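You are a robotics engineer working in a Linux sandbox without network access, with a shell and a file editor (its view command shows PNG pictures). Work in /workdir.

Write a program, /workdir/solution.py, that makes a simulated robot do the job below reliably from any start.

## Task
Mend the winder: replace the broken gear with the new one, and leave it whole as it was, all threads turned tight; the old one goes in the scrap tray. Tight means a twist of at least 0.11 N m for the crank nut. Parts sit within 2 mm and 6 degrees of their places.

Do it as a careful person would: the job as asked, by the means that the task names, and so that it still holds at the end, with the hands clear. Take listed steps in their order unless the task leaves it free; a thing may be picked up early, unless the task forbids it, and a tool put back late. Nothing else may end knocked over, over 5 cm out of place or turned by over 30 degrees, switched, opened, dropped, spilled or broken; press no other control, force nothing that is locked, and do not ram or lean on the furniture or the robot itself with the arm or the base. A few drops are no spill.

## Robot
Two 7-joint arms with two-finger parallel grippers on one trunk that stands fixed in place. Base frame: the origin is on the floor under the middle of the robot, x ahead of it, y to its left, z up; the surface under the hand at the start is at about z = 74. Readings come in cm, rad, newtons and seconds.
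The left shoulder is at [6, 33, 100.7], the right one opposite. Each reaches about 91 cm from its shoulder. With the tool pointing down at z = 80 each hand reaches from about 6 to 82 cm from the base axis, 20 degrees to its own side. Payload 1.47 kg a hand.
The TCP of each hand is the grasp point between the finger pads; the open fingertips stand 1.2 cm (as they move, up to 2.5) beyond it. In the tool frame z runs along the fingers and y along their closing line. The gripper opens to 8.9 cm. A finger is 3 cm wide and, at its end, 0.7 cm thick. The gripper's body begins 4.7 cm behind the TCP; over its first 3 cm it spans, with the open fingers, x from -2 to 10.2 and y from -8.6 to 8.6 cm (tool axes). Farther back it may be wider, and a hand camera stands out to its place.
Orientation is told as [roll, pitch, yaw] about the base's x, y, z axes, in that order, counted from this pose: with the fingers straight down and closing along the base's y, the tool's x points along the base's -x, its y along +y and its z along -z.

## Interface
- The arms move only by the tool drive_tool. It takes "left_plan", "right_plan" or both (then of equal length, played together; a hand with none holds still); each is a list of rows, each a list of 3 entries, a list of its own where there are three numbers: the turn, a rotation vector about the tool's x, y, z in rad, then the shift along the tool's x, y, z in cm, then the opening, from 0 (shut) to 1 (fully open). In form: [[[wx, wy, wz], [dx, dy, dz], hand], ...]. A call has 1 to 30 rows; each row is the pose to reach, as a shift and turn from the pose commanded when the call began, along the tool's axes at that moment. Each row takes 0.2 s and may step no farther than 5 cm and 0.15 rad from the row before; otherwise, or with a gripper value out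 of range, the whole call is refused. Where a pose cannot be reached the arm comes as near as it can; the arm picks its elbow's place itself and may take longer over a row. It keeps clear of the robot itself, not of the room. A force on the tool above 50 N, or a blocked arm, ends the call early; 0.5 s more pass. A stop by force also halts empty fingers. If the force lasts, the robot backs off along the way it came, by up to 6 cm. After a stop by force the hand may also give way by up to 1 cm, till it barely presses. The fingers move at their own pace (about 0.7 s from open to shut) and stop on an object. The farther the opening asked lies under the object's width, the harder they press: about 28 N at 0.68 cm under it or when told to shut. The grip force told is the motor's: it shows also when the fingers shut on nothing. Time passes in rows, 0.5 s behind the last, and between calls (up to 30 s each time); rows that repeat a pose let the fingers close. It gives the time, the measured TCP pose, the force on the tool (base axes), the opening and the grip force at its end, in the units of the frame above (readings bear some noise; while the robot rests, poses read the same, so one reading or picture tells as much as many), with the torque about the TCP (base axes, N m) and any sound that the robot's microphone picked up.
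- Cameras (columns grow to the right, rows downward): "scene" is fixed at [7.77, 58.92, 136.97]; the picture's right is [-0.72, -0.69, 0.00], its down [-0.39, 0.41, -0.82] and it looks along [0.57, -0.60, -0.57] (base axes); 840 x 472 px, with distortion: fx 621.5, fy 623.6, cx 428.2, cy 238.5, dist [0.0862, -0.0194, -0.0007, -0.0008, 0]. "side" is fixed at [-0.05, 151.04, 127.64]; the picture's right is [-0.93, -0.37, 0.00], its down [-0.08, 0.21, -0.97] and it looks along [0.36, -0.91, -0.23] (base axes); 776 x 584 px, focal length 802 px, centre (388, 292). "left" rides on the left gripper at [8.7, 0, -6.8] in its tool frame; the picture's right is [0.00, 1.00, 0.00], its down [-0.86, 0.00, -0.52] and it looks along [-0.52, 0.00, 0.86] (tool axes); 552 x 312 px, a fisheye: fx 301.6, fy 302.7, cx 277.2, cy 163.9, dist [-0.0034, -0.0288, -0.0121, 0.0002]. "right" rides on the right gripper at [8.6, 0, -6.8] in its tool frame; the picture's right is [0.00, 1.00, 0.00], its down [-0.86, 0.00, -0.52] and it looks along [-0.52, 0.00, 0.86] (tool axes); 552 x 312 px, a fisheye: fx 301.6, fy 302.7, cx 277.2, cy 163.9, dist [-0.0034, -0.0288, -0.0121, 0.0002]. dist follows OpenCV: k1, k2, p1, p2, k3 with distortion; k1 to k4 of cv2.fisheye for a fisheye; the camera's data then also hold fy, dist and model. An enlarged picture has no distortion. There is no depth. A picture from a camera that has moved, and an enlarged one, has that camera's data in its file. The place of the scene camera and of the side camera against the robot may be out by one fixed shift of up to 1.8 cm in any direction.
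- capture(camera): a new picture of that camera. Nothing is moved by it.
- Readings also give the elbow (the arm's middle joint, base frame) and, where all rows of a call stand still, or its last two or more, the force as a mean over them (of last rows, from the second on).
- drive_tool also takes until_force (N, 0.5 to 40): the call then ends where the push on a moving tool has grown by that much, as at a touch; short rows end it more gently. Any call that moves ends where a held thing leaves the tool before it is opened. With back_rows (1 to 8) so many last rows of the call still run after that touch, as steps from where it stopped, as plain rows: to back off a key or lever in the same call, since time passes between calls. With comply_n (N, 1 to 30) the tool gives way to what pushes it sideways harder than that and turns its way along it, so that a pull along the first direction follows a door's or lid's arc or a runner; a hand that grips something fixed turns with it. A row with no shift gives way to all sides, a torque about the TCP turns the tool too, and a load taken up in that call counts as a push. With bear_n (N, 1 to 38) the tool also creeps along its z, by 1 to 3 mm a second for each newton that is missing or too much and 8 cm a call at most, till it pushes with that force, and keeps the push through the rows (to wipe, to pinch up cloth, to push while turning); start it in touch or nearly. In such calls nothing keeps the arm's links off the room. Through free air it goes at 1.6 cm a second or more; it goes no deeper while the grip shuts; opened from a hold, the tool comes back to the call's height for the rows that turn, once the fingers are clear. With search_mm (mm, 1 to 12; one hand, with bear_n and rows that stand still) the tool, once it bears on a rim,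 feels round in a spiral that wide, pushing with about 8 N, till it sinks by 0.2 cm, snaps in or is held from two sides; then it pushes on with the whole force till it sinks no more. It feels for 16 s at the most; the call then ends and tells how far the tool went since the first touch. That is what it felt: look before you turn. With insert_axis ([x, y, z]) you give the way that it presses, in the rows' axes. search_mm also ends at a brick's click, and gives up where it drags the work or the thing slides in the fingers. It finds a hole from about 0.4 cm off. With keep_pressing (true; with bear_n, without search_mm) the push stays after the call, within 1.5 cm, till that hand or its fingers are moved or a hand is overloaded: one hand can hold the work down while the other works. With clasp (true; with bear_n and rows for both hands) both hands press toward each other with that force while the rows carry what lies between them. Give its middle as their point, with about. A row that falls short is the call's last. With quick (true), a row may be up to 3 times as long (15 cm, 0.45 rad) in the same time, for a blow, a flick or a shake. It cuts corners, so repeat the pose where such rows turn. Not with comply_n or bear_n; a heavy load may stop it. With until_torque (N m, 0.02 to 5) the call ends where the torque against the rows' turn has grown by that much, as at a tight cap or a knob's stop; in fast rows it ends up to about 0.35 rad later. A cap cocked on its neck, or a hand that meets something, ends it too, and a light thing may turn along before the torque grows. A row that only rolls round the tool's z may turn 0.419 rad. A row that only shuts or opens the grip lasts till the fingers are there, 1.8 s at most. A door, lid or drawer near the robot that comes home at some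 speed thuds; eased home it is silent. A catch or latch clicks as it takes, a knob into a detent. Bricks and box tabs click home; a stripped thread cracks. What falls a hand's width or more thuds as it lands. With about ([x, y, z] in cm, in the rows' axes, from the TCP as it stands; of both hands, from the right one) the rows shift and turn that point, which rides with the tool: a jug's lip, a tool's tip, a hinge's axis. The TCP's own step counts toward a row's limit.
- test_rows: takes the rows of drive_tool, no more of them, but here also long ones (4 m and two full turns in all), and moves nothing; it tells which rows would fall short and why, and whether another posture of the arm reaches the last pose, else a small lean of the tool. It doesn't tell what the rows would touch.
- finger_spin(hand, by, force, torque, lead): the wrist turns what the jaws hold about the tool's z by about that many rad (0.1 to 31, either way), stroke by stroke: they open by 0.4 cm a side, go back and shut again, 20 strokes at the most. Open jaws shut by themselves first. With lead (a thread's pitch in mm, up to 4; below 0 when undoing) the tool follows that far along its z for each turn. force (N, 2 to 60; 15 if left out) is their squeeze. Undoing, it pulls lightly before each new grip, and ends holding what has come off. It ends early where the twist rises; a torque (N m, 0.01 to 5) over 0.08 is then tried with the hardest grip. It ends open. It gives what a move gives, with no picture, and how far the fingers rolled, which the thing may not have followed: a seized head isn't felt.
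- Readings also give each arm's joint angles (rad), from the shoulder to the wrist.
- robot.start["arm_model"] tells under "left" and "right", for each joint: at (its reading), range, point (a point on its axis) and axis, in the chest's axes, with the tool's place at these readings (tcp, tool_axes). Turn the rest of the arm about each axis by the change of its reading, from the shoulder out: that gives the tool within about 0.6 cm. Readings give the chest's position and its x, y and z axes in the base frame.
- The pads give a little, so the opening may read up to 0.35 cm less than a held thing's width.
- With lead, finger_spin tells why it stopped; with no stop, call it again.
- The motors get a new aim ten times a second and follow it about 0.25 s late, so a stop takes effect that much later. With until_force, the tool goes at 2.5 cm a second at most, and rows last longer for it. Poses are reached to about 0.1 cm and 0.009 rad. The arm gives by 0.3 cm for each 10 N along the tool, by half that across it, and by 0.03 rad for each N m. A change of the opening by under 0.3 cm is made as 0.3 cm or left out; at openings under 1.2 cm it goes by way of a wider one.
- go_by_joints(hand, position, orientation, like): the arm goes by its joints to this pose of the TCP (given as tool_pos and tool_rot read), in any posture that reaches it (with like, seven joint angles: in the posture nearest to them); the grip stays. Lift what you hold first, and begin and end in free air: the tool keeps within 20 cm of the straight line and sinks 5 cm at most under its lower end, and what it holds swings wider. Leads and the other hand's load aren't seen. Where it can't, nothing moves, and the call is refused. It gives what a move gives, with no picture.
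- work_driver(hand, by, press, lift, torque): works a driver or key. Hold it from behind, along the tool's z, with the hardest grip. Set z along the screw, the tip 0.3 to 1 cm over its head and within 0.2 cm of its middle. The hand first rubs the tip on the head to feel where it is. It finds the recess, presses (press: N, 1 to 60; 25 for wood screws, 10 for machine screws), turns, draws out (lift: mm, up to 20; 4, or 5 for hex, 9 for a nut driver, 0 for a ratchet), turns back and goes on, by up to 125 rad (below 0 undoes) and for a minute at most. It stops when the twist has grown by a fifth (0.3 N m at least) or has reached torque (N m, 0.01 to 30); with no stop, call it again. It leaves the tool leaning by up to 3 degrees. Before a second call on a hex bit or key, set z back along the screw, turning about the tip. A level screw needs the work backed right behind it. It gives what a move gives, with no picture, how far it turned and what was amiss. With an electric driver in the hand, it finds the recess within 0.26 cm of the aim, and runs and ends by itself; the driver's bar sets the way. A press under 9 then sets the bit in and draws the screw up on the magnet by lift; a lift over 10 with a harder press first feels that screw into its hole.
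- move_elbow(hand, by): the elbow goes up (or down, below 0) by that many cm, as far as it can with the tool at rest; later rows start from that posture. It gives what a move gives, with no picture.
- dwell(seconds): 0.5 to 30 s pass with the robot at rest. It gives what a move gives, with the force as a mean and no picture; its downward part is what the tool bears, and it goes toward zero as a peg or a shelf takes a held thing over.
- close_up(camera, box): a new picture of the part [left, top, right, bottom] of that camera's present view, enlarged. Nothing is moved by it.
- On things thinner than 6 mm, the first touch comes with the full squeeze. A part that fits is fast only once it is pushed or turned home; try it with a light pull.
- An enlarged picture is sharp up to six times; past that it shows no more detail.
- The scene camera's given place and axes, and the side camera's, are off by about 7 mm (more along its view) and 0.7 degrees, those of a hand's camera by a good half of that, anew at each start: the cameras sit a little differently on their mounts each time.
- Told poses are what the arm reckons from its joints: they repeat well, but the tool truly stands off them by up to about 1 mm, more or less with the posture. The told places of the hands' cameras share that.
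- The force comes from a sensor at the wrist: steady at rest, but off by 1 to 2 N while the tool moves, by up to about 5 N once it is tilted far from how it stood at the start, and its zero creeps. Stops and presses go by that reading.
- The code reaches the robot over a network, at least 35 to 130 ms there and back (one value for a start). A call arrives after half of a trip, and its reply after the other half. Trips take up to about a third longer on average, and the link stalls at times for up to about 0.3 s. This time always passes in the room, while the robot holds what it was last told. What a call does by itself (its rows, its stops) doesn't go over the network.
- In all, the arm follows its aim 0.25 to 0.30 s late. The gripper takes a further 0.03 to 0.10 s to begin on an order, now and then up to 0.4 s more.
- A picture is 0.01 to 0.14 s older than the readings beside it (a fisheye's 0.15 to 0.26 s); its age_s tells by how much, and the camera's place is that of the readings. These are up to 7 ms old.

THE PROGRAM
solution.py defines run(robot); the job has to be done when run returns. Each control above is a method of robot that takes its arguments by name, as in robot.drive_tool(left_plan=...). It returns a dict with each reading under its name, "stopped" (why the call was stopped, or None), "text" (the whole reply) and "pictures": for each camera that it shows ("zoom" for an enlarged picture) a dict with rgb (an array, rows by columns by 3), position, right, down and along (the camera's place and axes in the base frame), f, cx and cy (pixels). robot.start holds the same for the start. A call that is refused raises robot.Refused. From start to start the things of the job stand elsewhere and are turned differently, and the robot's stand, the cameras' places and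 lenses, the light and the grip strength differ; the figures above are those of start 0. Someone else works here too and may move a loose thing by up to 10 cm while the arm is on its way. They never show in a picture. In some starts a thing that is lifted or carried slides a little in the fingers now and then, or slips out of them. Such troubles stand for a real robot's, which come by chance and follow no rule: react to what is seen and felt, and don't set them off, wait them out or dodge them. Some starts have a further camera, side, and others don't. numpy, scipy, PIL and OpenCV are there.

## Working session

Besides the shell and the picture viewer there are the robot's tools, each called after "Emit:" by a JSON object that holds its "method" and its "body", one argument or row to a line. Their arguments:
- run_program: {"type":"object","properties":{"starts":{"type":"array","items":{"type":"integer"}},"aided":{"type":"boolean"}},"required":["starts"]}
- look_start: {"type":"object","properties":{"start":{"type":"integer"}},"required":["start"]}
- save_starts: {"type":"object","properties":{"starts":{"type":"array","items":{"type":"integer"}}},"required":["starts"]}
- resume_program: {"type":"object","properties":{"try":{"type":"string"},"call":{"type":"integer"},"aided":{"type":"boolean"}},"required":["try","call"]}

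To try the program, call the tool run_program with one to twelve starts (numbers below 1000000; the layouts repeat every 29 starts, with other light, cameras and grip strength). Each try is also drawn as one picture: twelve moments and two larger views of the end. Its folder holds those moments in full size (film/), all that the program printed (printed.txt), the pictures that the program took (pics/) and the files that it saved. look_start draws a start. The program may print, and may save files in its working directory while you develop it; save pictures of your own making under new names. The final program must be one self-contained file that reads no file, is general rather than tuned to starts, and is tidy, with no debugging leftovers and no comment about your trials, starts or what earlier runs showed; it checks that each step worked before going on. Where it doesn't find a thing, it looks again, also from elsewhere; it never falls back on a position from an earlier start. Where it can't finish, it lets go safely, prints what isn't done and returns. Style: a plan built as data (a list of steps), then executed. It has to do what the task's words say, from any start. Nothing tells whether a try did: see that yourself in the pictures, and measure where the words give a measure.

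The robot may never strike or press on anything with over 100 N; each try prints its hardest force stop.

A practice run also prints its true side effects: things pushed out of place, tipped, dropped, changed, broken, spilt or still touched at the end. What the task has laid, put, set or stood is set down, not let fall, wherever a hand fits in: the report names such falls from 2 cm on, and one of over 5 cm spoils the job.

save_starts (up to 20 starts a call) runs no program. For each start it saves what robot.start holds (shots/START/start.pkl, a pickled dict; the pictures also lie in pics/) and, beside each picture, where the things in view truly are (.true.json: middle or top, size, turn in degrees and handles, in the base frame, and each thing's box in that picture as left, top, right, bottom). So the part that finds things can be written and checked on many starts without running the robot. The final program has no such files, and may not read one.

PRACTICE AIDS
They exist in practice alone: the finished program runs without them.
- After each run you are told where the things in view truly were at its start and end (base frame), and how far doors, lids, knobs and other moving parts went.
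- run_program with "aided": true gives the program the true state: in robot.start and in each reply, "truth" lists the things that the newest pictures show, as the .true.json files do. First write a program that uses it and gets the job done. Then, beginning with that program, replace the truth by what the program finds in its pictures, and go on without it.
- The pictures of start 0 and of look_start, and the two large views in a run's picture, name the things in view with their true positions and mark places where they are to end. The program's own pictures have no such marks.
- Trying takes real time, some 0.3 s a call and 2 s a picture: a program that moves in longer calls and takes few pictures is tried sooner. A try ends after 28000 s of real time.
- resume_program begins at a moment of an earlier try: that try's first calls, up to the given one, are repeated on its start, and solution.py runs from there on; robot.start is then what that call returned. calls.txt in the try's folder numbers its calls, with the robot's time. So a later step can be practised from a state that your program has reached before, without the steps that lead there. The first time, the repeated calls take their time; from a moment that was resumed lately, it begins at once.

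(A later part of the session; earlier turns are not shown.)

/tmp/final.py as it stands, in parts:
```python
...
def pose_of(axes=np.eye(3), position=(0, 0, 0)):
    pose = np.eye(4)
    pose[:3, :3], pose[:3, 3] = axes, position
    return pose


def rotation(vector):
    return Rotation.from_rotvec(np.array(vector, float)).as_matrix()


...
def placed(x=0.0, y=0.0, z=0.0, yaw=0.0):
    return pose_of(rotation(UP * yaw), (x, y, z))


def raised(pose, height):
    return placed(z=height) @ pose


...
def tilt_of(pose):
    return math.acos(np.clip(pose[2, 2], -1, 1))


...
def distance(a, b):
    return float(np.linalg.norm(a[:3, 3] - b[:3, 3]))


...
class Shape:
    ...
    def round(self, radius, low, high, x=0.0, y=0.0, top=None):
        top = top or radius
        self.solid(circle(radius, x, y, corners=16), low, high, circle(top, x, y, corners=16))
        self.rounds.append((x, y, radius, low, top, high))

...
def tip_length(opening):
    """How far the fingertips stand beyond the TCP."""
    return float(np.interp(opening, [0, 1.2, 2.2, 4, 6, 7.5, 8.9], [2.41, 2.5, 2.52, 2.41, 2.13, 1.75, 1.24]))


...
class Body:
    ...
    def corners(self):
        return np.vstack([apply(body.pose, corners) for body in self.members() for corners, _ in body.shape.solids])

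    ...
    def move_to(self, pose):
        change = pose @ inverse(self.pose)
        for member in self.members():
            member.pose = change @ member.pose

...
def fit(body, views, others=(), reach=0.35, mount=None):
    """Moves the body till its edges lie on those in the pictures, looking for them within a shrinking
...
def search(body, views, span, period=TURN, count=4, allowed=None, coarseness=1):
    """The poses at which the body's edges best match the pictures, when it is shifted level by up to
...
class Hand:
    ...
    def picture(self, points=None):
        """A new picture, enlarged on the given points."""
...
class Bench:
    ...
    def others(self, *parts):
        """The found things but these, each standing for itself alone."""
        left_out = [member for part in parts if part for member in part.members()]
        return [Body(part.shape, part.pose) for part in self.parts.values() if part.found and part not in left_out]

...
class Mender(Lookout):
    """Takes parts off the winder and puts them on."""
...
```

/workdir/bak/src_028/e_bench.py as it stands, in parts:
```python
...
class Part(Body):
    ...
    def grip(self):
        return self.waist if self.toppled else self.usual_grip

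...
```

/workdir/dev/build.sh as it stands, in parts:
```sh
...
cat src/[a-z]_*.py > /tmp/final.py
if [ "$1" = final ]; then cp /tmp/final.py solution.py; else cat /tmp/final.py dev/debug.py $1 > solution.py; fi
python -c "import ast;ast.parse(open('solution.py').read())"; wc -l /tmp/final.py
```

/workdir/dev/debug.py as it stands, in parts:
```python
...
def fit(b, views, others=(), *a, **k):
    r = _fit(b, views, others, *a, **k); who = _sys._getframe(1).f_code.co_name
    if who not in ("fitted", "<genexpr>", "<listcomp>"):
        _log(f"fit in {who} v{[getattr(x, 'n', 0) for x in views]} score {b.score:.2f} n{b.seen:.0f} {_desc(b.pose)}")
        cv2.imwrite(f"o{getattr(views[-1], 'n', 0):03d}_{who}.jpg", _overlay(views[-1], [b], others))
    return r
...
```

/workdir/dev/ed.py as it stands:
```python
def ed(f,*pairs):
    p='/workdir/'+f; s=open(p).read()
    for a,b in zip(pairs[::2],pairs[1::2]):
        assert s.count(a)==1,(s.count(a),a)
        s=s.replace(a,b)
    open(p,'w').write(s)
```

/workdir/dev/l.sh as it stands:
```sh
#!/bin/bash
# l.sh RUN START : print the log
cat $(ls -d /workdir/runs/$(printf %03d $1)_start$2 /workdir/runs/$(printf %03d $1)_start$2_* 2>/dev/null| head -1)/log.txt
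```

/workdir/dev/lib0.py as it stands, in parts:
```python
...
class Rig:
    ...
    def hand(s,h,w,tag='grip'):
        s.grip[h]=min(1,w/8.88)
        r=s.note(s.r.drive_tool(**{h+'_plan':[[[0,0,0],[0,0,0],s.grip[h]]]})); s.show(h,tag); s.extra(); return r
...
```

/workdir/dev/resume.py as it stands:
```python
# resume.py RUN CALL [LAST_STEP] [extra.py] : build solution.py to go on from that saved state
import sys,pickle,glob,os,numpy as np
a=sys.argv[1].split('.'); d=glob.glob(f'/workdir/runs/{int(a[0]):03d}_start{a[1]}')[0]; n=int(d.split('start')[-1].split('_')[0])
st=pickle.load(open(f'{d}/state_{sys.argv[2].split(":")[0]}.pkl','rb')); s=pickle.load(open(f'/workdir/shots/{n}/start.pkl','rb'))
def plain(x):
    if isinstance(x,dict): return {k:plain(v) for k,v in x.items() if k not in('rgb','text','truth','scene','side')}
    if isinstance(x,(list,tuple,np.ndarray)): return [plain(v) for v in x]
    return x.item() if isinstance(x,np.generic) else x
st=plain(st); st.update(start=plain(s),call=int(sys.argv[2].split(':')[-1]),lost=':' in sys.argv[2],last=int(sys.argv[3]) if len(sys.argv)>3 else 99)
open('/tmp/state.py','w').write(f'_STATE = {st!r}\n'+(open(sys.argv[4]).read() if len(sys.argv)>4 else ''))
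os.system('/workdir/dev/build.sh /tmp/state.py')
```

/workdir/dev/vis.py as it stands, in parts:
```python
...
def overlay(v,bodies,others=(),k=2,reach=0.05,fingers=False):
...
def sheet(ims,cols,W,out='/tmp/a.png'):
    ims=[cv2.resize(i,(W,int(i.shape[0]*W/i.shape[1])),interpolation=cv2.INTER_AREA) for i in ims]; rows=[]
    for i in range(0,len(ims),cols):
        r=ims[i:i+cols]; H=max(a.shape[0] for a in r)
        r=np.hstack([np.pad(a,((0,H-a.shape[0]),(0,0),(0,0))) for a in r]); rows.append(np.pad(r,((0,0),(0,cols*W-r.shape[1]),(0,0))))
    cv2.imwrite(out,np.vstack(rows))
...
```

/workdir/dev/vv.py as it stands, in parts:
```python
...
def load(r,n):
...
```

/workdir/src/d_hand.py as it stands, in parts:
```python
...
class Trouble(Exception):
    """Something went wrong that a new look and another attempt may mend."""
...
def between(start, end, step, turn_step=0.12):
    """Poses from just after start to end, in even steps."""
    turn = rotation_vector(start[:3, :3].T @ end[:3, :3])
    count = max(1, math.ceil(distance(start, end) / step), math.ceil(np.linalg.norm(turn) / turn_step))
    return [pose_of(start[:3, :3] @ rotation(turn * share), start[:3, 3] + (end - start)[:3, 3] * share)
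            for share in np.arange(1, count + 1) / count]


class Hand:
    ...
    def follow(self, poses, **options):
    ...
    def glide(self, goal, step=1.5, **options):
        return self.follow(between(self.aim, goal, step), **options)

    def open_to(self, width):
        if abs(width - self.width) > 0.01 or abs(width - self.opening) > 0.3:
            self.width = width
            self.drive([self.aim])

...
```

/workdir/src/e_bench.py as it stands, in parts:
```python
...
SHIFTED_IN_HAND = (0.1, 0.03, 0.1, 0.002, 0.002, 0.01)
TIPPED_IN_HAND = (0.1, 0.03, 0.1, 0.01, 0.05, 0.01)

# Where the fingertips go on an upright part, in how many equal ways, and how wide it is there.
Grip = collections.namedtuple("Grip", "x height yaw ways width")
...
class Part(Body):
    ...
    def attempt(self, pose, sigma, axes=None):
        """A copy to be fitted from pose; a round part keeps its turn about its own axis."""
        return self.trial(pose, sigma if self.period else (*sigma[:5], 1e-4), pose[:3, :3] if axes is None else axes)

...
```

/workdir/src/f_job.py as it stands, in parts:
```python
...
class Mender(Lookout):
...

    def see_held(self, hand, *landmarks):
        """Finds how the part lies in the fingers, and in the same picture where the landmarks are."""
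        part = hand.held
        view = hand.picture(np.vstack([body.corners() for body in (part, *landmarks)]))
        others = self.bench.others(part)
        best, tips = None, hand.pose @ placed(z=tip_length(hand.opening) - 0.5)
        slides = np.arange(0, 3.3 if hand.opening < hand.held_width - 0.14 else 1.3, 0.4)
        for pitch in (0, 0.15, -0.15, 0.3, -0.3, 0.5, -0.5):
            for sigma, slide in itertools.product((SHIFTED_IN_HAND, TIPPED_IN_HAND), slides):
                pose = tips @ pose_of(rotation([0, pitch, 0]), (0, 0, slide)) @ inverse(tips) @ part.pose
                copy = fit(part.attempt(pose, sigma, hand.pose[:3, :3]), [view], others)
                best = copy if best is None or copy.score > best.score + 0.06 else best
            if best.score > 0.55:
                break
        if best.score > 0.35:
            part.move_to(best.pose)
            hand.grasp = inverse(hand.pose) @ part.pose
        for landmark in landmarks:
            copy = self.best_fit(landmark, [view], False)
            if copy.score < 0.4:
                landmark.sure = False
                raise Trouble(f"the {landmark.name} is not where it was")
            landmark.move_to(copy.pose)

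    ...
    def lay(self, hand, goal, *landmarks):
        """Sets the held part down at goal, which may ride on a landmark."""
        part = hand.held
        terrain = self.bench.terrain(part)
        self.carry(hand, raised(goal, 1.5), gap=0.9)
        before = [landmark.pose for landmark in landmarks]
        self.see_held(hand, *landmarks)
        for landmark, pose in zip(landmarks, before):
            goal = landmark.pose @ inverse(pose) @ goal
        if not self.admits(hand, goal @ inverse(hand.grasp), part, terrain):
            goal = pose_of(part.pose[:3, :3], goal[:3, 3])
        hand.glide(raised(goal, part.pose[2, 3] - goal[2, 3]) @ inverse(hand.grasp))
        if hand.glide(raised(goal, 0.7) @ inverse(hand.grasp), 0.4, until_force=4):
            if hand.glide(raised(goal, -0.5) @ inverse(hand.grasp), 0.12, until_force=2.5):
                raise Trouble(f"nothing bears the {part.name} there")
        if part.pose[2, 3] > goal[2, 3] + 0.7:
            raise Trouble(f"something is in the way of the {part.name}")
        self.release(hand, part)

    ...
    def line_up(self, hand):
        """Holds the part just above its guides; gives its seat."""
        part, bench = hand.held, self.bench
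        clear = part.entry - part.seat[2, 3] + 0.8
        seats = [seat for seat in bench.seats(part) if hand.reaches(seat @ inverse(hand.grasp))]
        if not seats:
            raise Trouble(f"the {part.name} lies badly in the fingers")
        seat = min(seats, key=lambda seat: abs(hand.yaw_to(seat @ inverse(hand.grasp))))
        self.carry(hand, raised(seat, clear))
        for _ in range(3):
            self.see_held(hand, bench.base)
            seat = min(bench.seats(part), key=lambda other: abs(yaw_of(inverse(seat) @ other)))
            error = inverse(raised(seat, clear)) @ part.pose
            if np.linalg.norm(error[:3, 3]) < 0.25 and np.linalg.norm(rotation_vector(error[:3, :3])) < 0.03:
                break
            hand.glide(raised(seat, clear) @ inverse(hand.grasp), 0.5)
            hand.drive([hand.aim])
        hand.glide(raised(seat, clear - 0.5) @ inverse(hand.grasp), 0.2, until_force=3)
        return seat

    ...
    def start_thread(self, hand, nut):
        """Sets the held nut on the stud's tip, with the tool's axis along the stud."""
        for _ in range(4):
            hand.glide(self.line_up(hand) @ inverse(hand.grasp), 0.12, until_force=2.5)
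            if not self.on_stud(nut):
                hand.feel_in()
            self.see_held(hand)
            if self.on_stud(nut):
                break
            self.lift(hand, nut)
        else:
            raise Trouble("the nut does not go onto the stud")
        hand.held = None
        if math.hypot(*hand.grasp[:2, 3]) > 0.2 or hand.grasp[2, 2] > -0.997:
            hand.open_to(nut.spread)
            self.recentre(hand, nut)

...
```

View /tmp/a.png

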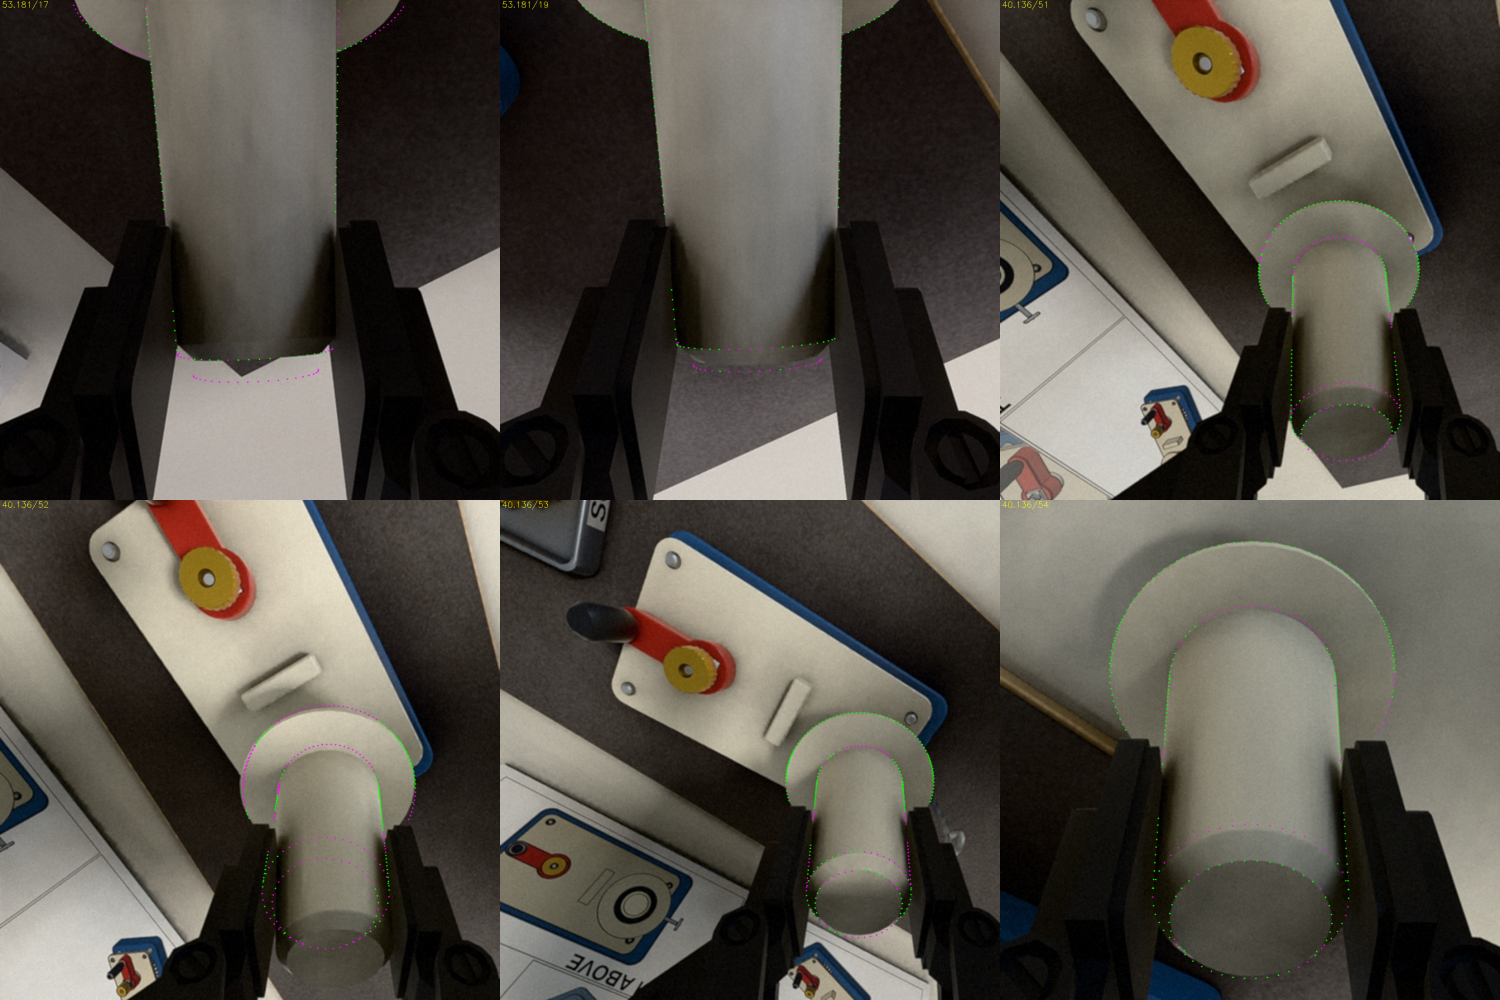

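```bash
cd /workdir; cat > /tmp/e.py <<'E'
exec(open('/workdir/dev/ed.py').read())
ed('src/e_bench.py', '''TIPPED_IN_HAND = (0.1, 0.03, 0.1, 0.01, 0.05, 0.01)
''', '''TIPPED_IN_HAND = (0.1, 0.03, 0.1, 0.01, 0.05, 0.01)
SWUNG_IN_HAND = (0.5, 0.1, 0.5, 0.06, 0.15, 0.06)
''')
ed('src/d_hand.py', '''    def open_to(self, width):
''', '''    def bring(self, goal, step=1.5, **options):
        """Glides so that the held part goes straight to goal."""
        poses = between(self.aim @ self.grasp, goal, step)
        return self.follow([pose @ inverse(self.grasp) for pose in poses], **options)

    def open_to(self, width):
''')
ed('src/f_job.py', '''        for pitch in (0, 0.15, -0.15, 0.3, -0.3, 0.5, -0.5):
            for sigma, slide in itertools.product((SHIFTED_IN_HAND, TIPPED_IN_HAND), slides):
                pose = tips @ pose_of(rotation([0, pitch, 0]), (0, 0, slide)) @ inverse(tips) @ part.pose
                copy = fit(part.attempt(pose, sigma, hand.pose[:3, :3]), [view], others)
''', '''        rounds = [([pitch], (SHIFTED_IN_HAND, TIPPED_IN_HAND), 0.35) for pitch in (0, 0.15, -0.15, 0.3, -0.3)]
        for pitches, sigmas, reach in rounds + [(np.linspace(-0.9, 0.9, 13), [SWUNG_IN_HAND], 0.9)]:
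            for pitch, sigma, slide in itertools.product(pitches, sigmas, slides):
                pose = tips @ pose_of(rotation([0, pitch, 0])) @ placed(z=slide) @ inverse(tips) @ part.pose
                copy = fit(part.attempt(pose, sigma, hand.pose[:3, :3]), [view], others, reach)
''',
'''        hand.glide(raised(goal, part.pose[2, 3] - goal[2, 3]) @ inverse(hand.grasp))
        if hand.glide(raised(goal, 0.7) @ inverse(hand.grasp), 0.4, until_force=4):
            if hand.glide(raised(goal, -0.5) @ inverse(hand.grasp), 0.12, until_force=2.5):
''', '''        hand.bring(raised(goal, part.pose[2, 3] - goal[2, 3]))
        if hand.bring(raised(goal, 0.7), 0.4, until_force=4):
            if hand.bring(raised(goal, -0.5), 0.12, until_force=2.5):
''',
'''            self.see_held(hand, bench.base)
            seat = min(''', '''            self.see_held(hand, bench.base)
            if tilt_of(part.pose) > 0.3:
                raise Trouble(f"the {part.name} has swung in the fingers")
            seat = min(''',
'''            hand.glide(raised(seat, clear) @ inverse(hand.grasp), 0.5)
''', '''            hand.bring(raised(seat, clear), 0.5)
''',
'''        hand.glide(raised(seat, clear - 0.5) @ inverse(hand.grasp), 0.2, until_force=3)
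''', '''        hand.bring(raised(seat, clear - 0.5), 0.2, until_force=3)
''',
'''            hand.glide(self.line_up(hand) @ inverse(hand.grasp), 0.12, until_force=2.5)
''', '''            hand.bring(self.line_up(hand), 0.12, until_force=2.5)
''')
E
python /tmp/e.py; awk 'length>120' src/*.py; grep -n "inverse(hand.grasp)" src/f_job.py
```

```text
375:            goal = place @ inverse(hand.grasp)
403:        if not self.admits(hand, goal @ inverse(hand.grasp), part, terrain):
424:                if self.admits(hand, goal @ inverse(hand.grasp), part, terrain, 0) and any(
434:        seats = [seat for seat in bench.seats(part) if hand.reaches(seat @ inverse(hand.grasp))]
437:        seat = min(seats, key=lambda seat: abs(hand.yaw_to(seat @ inverse(hand.grasp))))
```

Emit:
{"method": "save_starts", "body": {
  "starts": [181]
}}

```text
shots/181: start.pkl, pics/000_scene.true.json, pics/000_right.true.json, pics/000_left.true.json, pics/000_side.true.json
```

```bash
cd /workdir; cat > dev/h2.py <<'E'
import sys,re; sys.argv[0]='x'
exec(open('/workdir/dev/vv.py').read())
ims=[]
class H: pass
for f in sorted(glob.glob('/workdir/runs/0[345]*_start*/log.txt')):
    d=f.split('/')[3]; r=f"{int(d[:3])}.{d.split('start')[1]}"
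    if int(d[:3])<33: continue
    cur=None
    for l in open(f):
        if re.search(r'see_held (left|right)',l): cur=[]
        elif cur is not None and 'fit in see_held' in l: cur.append(float(re.search(r'score ([-\d.]+)',l).group(1))); n=int(re.search(r'v\[(\d+)\]',l).group(1))
        elif cur is not None and re.search(r'\] += ',l):
            m=re.search(r'= (.*?) \[.*? t([\d.]+)',l)
            if m and cur and max(cur[:8])<0.58:
                v=load(r,n); part=v.bench.parts[m.group(1)]; p0=part.pose.copy()
                h=H(); h.held=part; h.pose=v.d['tool']; h.opening=v.d['opening']; h.held_width=part.grip.width; h.picture=lambda p:v
                M=Mender.__new__(Mender); M.bench=v.bench; t0=time.time(); M.see_held(h)
                c=fit(part.attempt(part.pose,(1e-3,)*6),[v],v.bench.others(part),0.06)
                print(r,n,part.name,'old',max(cur),m.group(2),'new %.2f'%c.score,'tilt %.1f'%math.degrees(tilt_of(part.pose)),'moved %.2f'%distance(p0,part.pose),'%.0fs'%(time.time()-t0),flush=True)
                im=overlay(v,[part],v.bench.others(part)); ims.append(im)
            cur=None
sheet(ims[:20],5,380)
E
python dev/h2.py
```

```text
33.116 29 new gear old 0.56 0.1 new 0.55 tilt 0.1 moved 0.02 5s
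33.117 43 new gear old 0.54 0.3 new 0.52 tilt 0.3 moved 0.02 6s
33.122 60 cone old 0.65 0.7 new 0.64 tilt 0.7 moved 0.70 1s
33.122 65 cone old 0.55 0.1 new 0.52 tilt 0.1 moved 0.11 6s
37.117 101 nut old 0.87 16.7 new 0.86 tilt 16.7 moved 0.17 1s
38.117 109 nut old 0.55 112.5 new 0.55 tilt 112.5 moved 0.25 10s
39.126 24 guard old 0.55 0.3 new 0.54 tilt 0.3 moved 0.07 6s
39.126 38 new gear old 0.56 0.2 new 0.54 tilt 0.2 moved 0.26 6s
39.126 39 new gear old 0.56 0.2 new 0.54 tilt 0.2 moved 0.08 6s
39.128 36 new gear old 0.47 0.2 new 0.47 tilt 0.2 moved 0.12 6s
39.129 32 new gear old 0.57 0.2 new 0.57 tilt 0.2 moved 0.07 0s
39.132 27 new gear old 0.57 0.1 new 0.57 tilt 0.1 moved 0.05 0s
39.132 28 new gear old 0.57 0.0 new 0.57 tilt 0.0 moved 0.01 0s
39.135 17 crank old 0.57 1.7 new 0.60 tilt 16.9 moved 1.20 4s
40.136 21 guard old 0.55 0.3 new 0.55 tilt 0.3 moved 0.05 0s
40.136 51 cone old 0.35 9.9 new 0.60 tilt 1.8 moved 0.52 6s
40.136 52 cone old 0.37 0.4 new 0.61 tilt 9.7 moved 1.03 6s
40.136 53 cone old 0.32 0.3 new 0.65 tilt 1.2 moved 0.57 6s
40.137 22 crank old 0.57 0.2 new 0.57 tilt 0.2 moved 0.46 0s
40.138 20 guard old 0.56 0.2 new 0.56 tilt 0.2 moved 0.05 0s
40.139 45 cone old 0.53 0.1 new 0.52 tilt 0.1 moved 0.03 6s
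40.141 40 crank old 0.56 0.3 new 0.56 tilt 0.3 moved 0.05 0s
40.143 53 cone old 0.57 0.2 new 0.55 tilt 0.2 moved 0.06 0s
41.126 24 guard old 0.54 0.1 new 0.54 tilt 0.1 moved 0.08 7s
41.136 21 guard old 0.57 0.1 new 0.56 tilt 0.1 moved 0.14 0s
41.136 61 cone old 0.53 0.3 new 0.50 tilt 0.3 moved 0.06 6s
41.136 63 cone old 0.57 0.2 new 0.53 tilt 0.2 moved 0.10 6s
41.146 37 new gear old 0.57 0.3 new 0.56 tilt 0.3 moved 0.05 0s
43.151 20 crank old 0.57 2.6 new 0.56 tilt 2.6 moved 0.03 0s
43.151 23 guard old 0.56 0.3 new 0.53 tilt 0.3 moved 0.03 6s
43.152 25 guard old 0.53 0.1 new 0.53 tilt 0.1 moved 0.08 7s
43.155 22 nut old 0.56 178.1 new 0.56 tilt 178.1 moved 0.10 1s
43.155 57 guard old 0.5 0.2 new 0.48 tilt 0.2 moved 0.18 6s
43.156 52 crank old 0.57 0.1 new 0.57 tilt 0.1 moved 0.08 0s
43.157 56 crank old 0.57 0.2 new 0.56 tilt 0.2 moved 0.26 0s
43.157 58 crank old 0.79 10.8 new 0.78 tilt 10.8 moved 0.51 1s
43.157 59 crank old 0.59 28.5 new 0.74 tilt 3.7 moved 1.02 5s
48.161 55 new gear old 0.5 0.1 new 0.50 tilt 0.1 moved 0.04 6s
48.162 23 crank old 0.76 5.0 new 0.76 tilt 5.2 moved 0.12 1s
48.168 29 guard old 0.57 0.3 new 0.53 tilt 0.3 moved 0.07 7s
48.168 63 cone old 0.52 0.1 new 0.52 tilt 0.1 moved 0.04 6s
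48.171 57 new gear old 0.55 0.1 new 0.54 tilt 0.1 moved 0.04 6s
53.172 50 new gear old 0.5 0.1 new 0.49 tilt 0.1 moved 0.07 5s
53.172 71 cone old 0.55 0.2 new 0.56 tilt 1.9 moved 0.14 5s
53.176 19 crank old 0.57 2.8 new 0.58 tilt 2.8 moved 0.04 0s
53.177 31 new gear old 0.56 0.2 new 0.55 tilt 0.2 moved 0.08 5s
53.181 17 cone old 0.24 0.0 new 0.49 tilt 44.0 moved 5.43 11s
53.181 18 cone old 0.24 0.0 new 0.74 tilt 47.4 moved 6.06 11s
53.181 19 cone old 0.27 0.0 new 0.75 tilt 47.3 moved 6.05 11s
53.181 34 guard old 0.55 0.2 new 0.54 tilt 0.2 moved 0.14 5s
53.182 50 cone old 0.57 0.1 new 0.56 tilt 0.1 moved 0.07 0s
```

View /tmp/a.png

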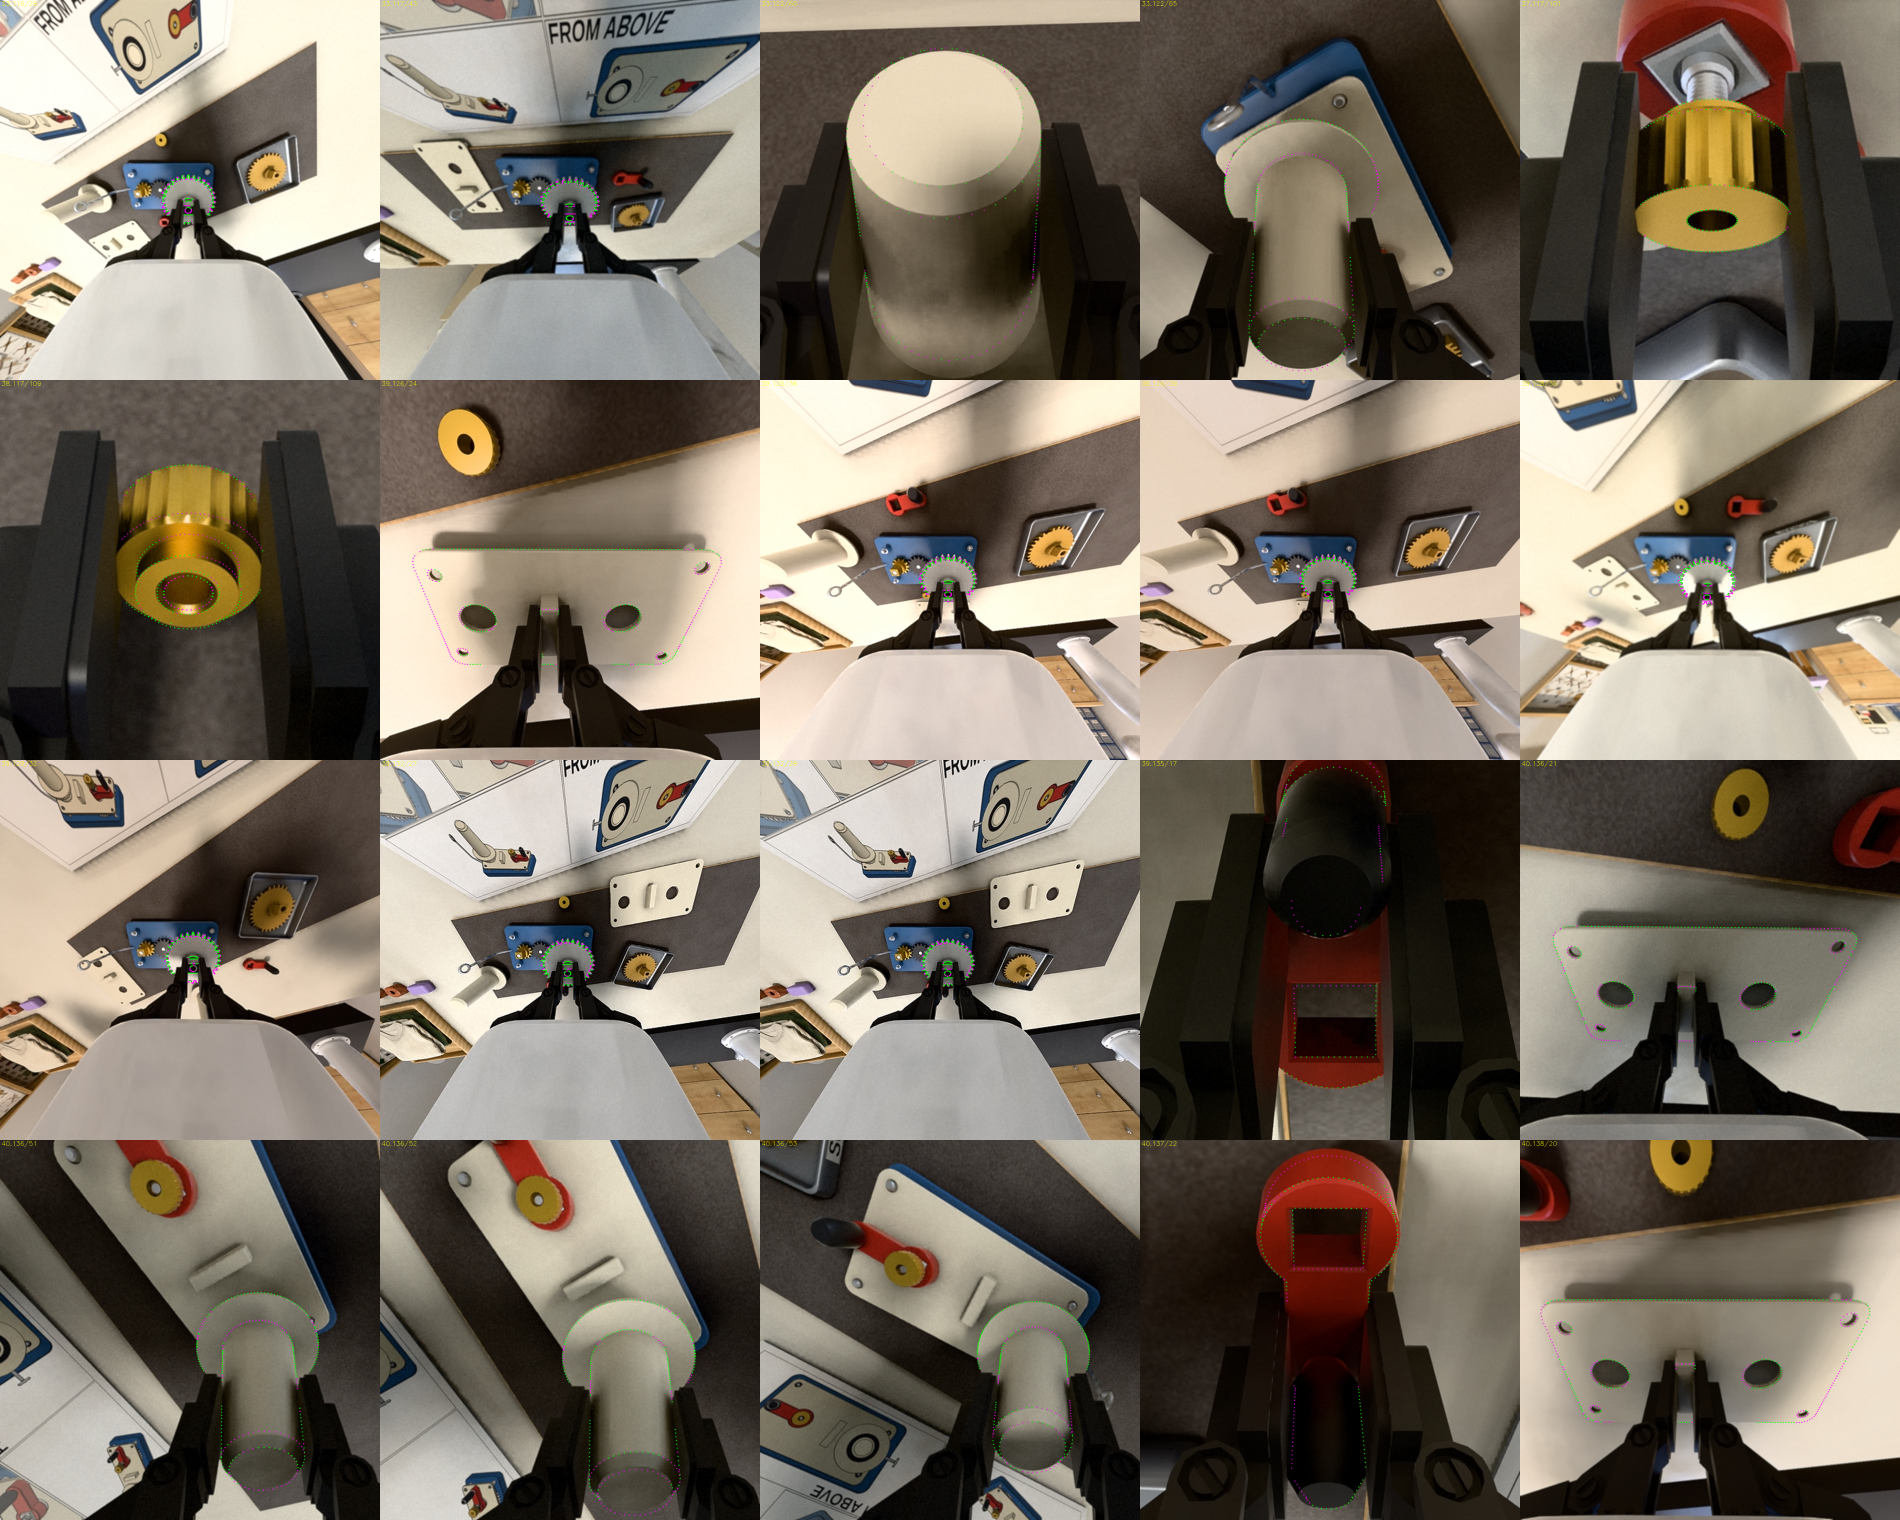

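```bash
cd /workdir; python - <<'E'
s=open('src/f_job.py').read()
a=s.index('    def see_held(self, hand, *landmarks):'); b=s.index('        for landmark in landmarks:\n            copy = self.best_fit')
new='''    def fit_held(self, hand, view):
        """A copy of the held part that fits the picture: slid and tipped a little, or else swung far."""
        part, others = hand.held, self.bench.others(hand.held)
        tips = hand.pose @ placed(z=tip_length(hand.opening) - 0.5)
        slides = np.arange(0, 3.3 if hand.opening < hand.held_width - 0.14 else 1.3, 0.4)

        def improved(best, pitches, sigmas, reach):
            for pitch, sigma, slide in itertools.product(pitches, sigmas, slides):
                pose = tips @ pose_of(rotation([0, pitch, 0])) @ placed(z=slide) @ inverse(tips) @ part.pose
                copy = fit(part.attempt(pose, sigma, hand.pose[:3, :3]), [view], others, reach)
                best = copy if best is None or copy.score > best.score + 0.06 else best
            return best

        best = None
        for pitch in (0, 0.15, -0.15, 0.3, -0.3, 0.5, -0.5):
            best = improved(best, [pitch], (SHIFTED_IN_HAND, TIPPED_IN_HAND), 0.35)
            if best.score > 0.55:
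                break
        return best if best.score > 0.45 else improved(best, np.linspace(-0.9, 0.9, 13), [SWUNG_IN_HAND], 0.9)

    def see_held(self, hand, *landmarks):
        """Finds how the part lies in the fingers, and in the same picture where the landmarks are."""
        part = hand.held
        view = hand.picture(np.vstack([body.corners() for body in (part, *landmarks)]))
        best = self.fit_held(hand, view)
        if best.score > 0.35:
            part.move_to(best.pose)
            hand.grasp = inverse(hand.pose) @ part.pose
'''
open('src/f_job.py','w').write(s[:a]+new+s[b:])
d=open('dev/debug.py').read()
d=d.replace('''    if who not in ("fitted", "<genexpr>", "<listcomp>"):''','''    if who == "improved": who = "see_held"
    if who not in ("fitted", "<genexpr>", "<listcomp>"):''')
open('dev/debug.py','w').write(d)
E
awk 'length>120' src/*.py; python dev/h2.py | awk '{ if ($(NF-1)>0.3) print }'; ls runs/053_start181 | grep state; python dev/resume.py 53.181 37 0
```

```text
33.122 60 cone old 0.65 0.7 new 0.64 tilt 0.7 moved 0.70 1s
39.135 17 crank old 0.57 1.7 new 0.60 tilt 16.9 moved 1.20 3s
40.136 51 cone old 0.35 9.9 new 0.60 tilt 1.8 moved 0.52 6s
40.136 52 cone old 0.37 0.4 new 0.61 tilt 9.7 moved 1.03 6s
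40.136 53 cone old 0.32 0.3 new 0.65 tilt 1.2 moved 0.57 6s
40.137 22 crank old 0.57 0.2 new 0.57 tilt 0.2 moved 0.46 0s
43.157 58 crank old 0.79 10.8 new 0.78 tilt 10.8 moved 0.51 1s
43.157 59 crank old 0.59 28.5 new 0.58 tilt 28.5 moved 1.76 2s
53.181 17 cone old 0.24 0.0 new 0.49 tilt 44.0 moved 5.43 12s
53.181 18 cone old 0.24 0.0 new 0.74 tilt 47.4 moved 6.06 13s
53.181 19 cone old 0.27 0.0 new 0.75 tilt 47.3 moved 6.05 15s
state_108.pkl
state_142.pkl
state_159.pkl
state_161.pkl
state_184.pkl
state_203.pkl
state_222.pkl
state_249.pkl
state_280.pkl
state_37.pkl
state_68.pkl
state_92.pkl
1856 /tmp/final.py
```

```bash
cd /workdir; dev/l.sh 39 135 | grep -n -A3 -B12 "see_held v\[17\]" | cut -c1-170 | head -60; cat > dev/h3.py <<'E'
import sys,re; sys.argv[0]='x'
exec(open('/workdir/dev/vv.py').read())
ims=[]
for r,n in (('39.135',17),('43.157',59)):
    v=load(r,n); part=v.bench.parts['crank']; tool=v.d['tool']; others=v.bench.others(part)
    tips=tool@placed(z=tip_length(v.d['opening'])-0.5); res=[]
    for sigma,reach in ((SHIFTED_IN_HAND,.35),(TIPPED_IN_HAND,.35),(SWUNG_IN_HAND,.9)):
        res=[]
        for pitch in np.linspace(-.6,.6,9):
            for slide in np.arange(0,1.3,.4):
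                pose=tips@pose_of(rotation([0,pitch,0]))@placed(z=slide)@inverse(tips)@part.pose
                c=fit(part.attempt(pose,sigma,tool[:3,:3]),[v],others,reach); res.append((float(c.score),round(float(pitch),2),float(slide),c))
        res.sort(key=lambda e:-e[0]); print(r,n,v.d['opening'],[(round(s,2),p,round(sl,1),round(math.degrees(tilt_of(c.pose)))) for s,p,sl,c in res[:6]])
        ims.append(overlay(v,[res[0][3]],others))
sheet(ims,3,560)
E
python dev/h3.py
```

```text
134-[ 62   354]  approach left crank 
135-[ 63   358]   . l drive 11  -> [62.65, 1.86, 85.84] [0.0, 0.005, 1.995] F [-0.1, 0.4, 0.1] T [-0.06, -0.01, 0.0] o 3.35 J [0.3, 0.7, 0.3, 1.3, -0.2, 1.1, -0.5]  
136-[ 64   358]   fit winder v[16] (False,) score 0.67 n1027 flat [61.34 4.63 74.82] y-65.5 t0.0 0.6s
137-[ 65   359]   . l drive 1  -> [62.67, 1.82, 84.85] [0.0, 0.005, 1.995] F [-0.2, 0.3, 0.2] T [-0.05, -0.02, 0.01] o 3.35 J [0.3, 0.7, 0.2, 1.4, -0.2, 1.1, -0.5]  
138-[ 66   362]   . l drive 10 {'until_force': 5} -> [62.63, 1.85, 81.31] [0.007, -0.002, 2.004] F [-0.1, 0.4, 0.1] T [-0.06, 0.0, 0.02] o 3.35 J [0.3, 0.8, 0.2, 1.4, -0.
139-[ 67   363]  . l drive 1  -> [62.63, 1.81, 81.35] [0.002, -0.007, 2.004] F [0.0, -0.2, 0.8] T [-0.06, 0.03, 0.01] o 1.81 J [0.3, 0.8, 0.2, 1.4, -0.2, 1.0, -0.5]  
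140-[ 67   363]  lift left crank
141-[ 68   366]   . l drive 9 {'until_force': 9} -> [62.61, 1.79, 84.82] [0.002, -0.007, 2.004] F [0.0, 0.6, -0.2] T [-0.09, 0.02, 0.01] o 1.59 J [0.3, 0.7, 0.2, 1.3, -0.
142-[ 68   366]  park left
143-[ 68   366]   lay left 
144-[ 69   369]    . l drive 10  -> [69.35, 13.14, 79.34] [-0.005, 0.005, 1.499] F [-0.6, 1.0, 4.0] T [-0.11, 0.03, 0.0] o 1.59 J [0.1, 0.9, 0.3, 1.3, -0.3, 1.0, -1.2]  
145-[ 69   369]    see_held left
146:[ 70   369]     fit in see_held v[17] score 0.14 n79 [69.58 16.21 76.53] y-94.2 t0.4
147:[ 70   369]     fit in see_held v[17] score 0.41 n100 [69.59 16.16 76.06] y-94.0 t0.4
148:[ 70   369]     fit in see_held v[17] score 0.38 n106 [69.59 16.28 75.82] y-94.1 t0.4
149:[ 70   369]     fit in see_held v[17] score 0.45 n124 [69.57 16.16 75.44] y-94.1 t0.4
150:[ 70   369]     fit in see_held v[17] score 0.33 n80 [69.61 16.25 76.58] y-93.6 t2.2
151:[ 70   369]     fit in see_held v[17] score 0.44 n117 [69.58 16.10 76.11] y-93.9 t1.2
152:[ 70   369]     fit in see_held v[17] score 0.57 n121 [69.60 16.32 75.92] y-94.1 t1.7
153:[ 70   369]     fit in see_held v[17] score 0.51 n129 [69.57 16.20 75.40] y-94.0 t1.1
154-[ 70   369]    = crank [69.60 16.32 75.92] y-94.1 t1.7 seat [14.32 -2.69  0.03]
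155-[ 71   370]    . l drive 1  -> [69.32, 13.11, 79.44] [0.002, 0.031, 1.498] F [-0.2, 0.4, 0.0] T [-0.06, -0.01, 0.01] o 1.59 J [0.1, 0.9, 0.3, 1.3, -0.2, 1.0, -1.2]  
156-[ 72   372]    . l drive 2 {'until_force': 4} -> [69.33, 13.17, 79.29] [-0.002, 0.035, 1.497] F [-0.2, 0.3, 0.4] T [-0.07, -0.02, 0.0] o 1.59 J [0.1, 0.9, 0.3, 1.3, -
39.135 17 1.59 [(0.59, -0.15, 1.2, 8), (0.48, -0.45, 1.2, 26), (0.46, -0.3, 1.2, 17), (0.45, 0.0, 1.2, 0), (0.43, -0.15, 0.0, 8), (0.42, -0.15, 0.8, 8)]
39.135 17 1.59 [(0.57, 0.0, 0.8, 2), (0.54, -0.15, 1.2, 10), (0.53, -0.45, 1.2, 29), (0.52, -0.15, 0.8, 10), (0.51, 0.0, 1.2, 1), (0.48, -0.45, 0.4, 28)]
39.135 17 1.59 [(0.83, -0.3, 1.2, 15), (0.7, -0.6, 1.2, 29), (0.69, -0.6, 0.4, 29), (0.69, -0.45, 0.4, 29), (0.68, -0.45, 0.0, 29), (0.67, -0.6, 0.8, 29)]
43.157 59 1.77 [(0.56, 0.3, 0.4, 17), (0.52, 0.15, 0.0, 9), (0.52, 0.0, 0.4, 0), (0.51, 0.15, 0.4, 9), (0.47, -0.15, 0.4, 8), (0.45, -0.45, 0.0, 26)]
43.157 59 1.77 [(0.57, 0.3, 0.4, 16), (0.57, 0.0, 0.0, 3), (0.56, 0.15, 0.4, 10), (0.54, 0.0, 0.4, 1), (0.53, 0.15, 0.0, 11), (0.48, -0.15, 0.4, 7)]
43.157 59 1.77 [(0.77, -0.15, 0.4, 4), (0.77, 0.0, 0.8, 4), (0.68, -0.15, 0.8, 4), (0.68, 0.15, 0.8, 7), (0.68, 0.0, 0.4, 6), (0.68, 0.3, 0.4, 7)]
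```

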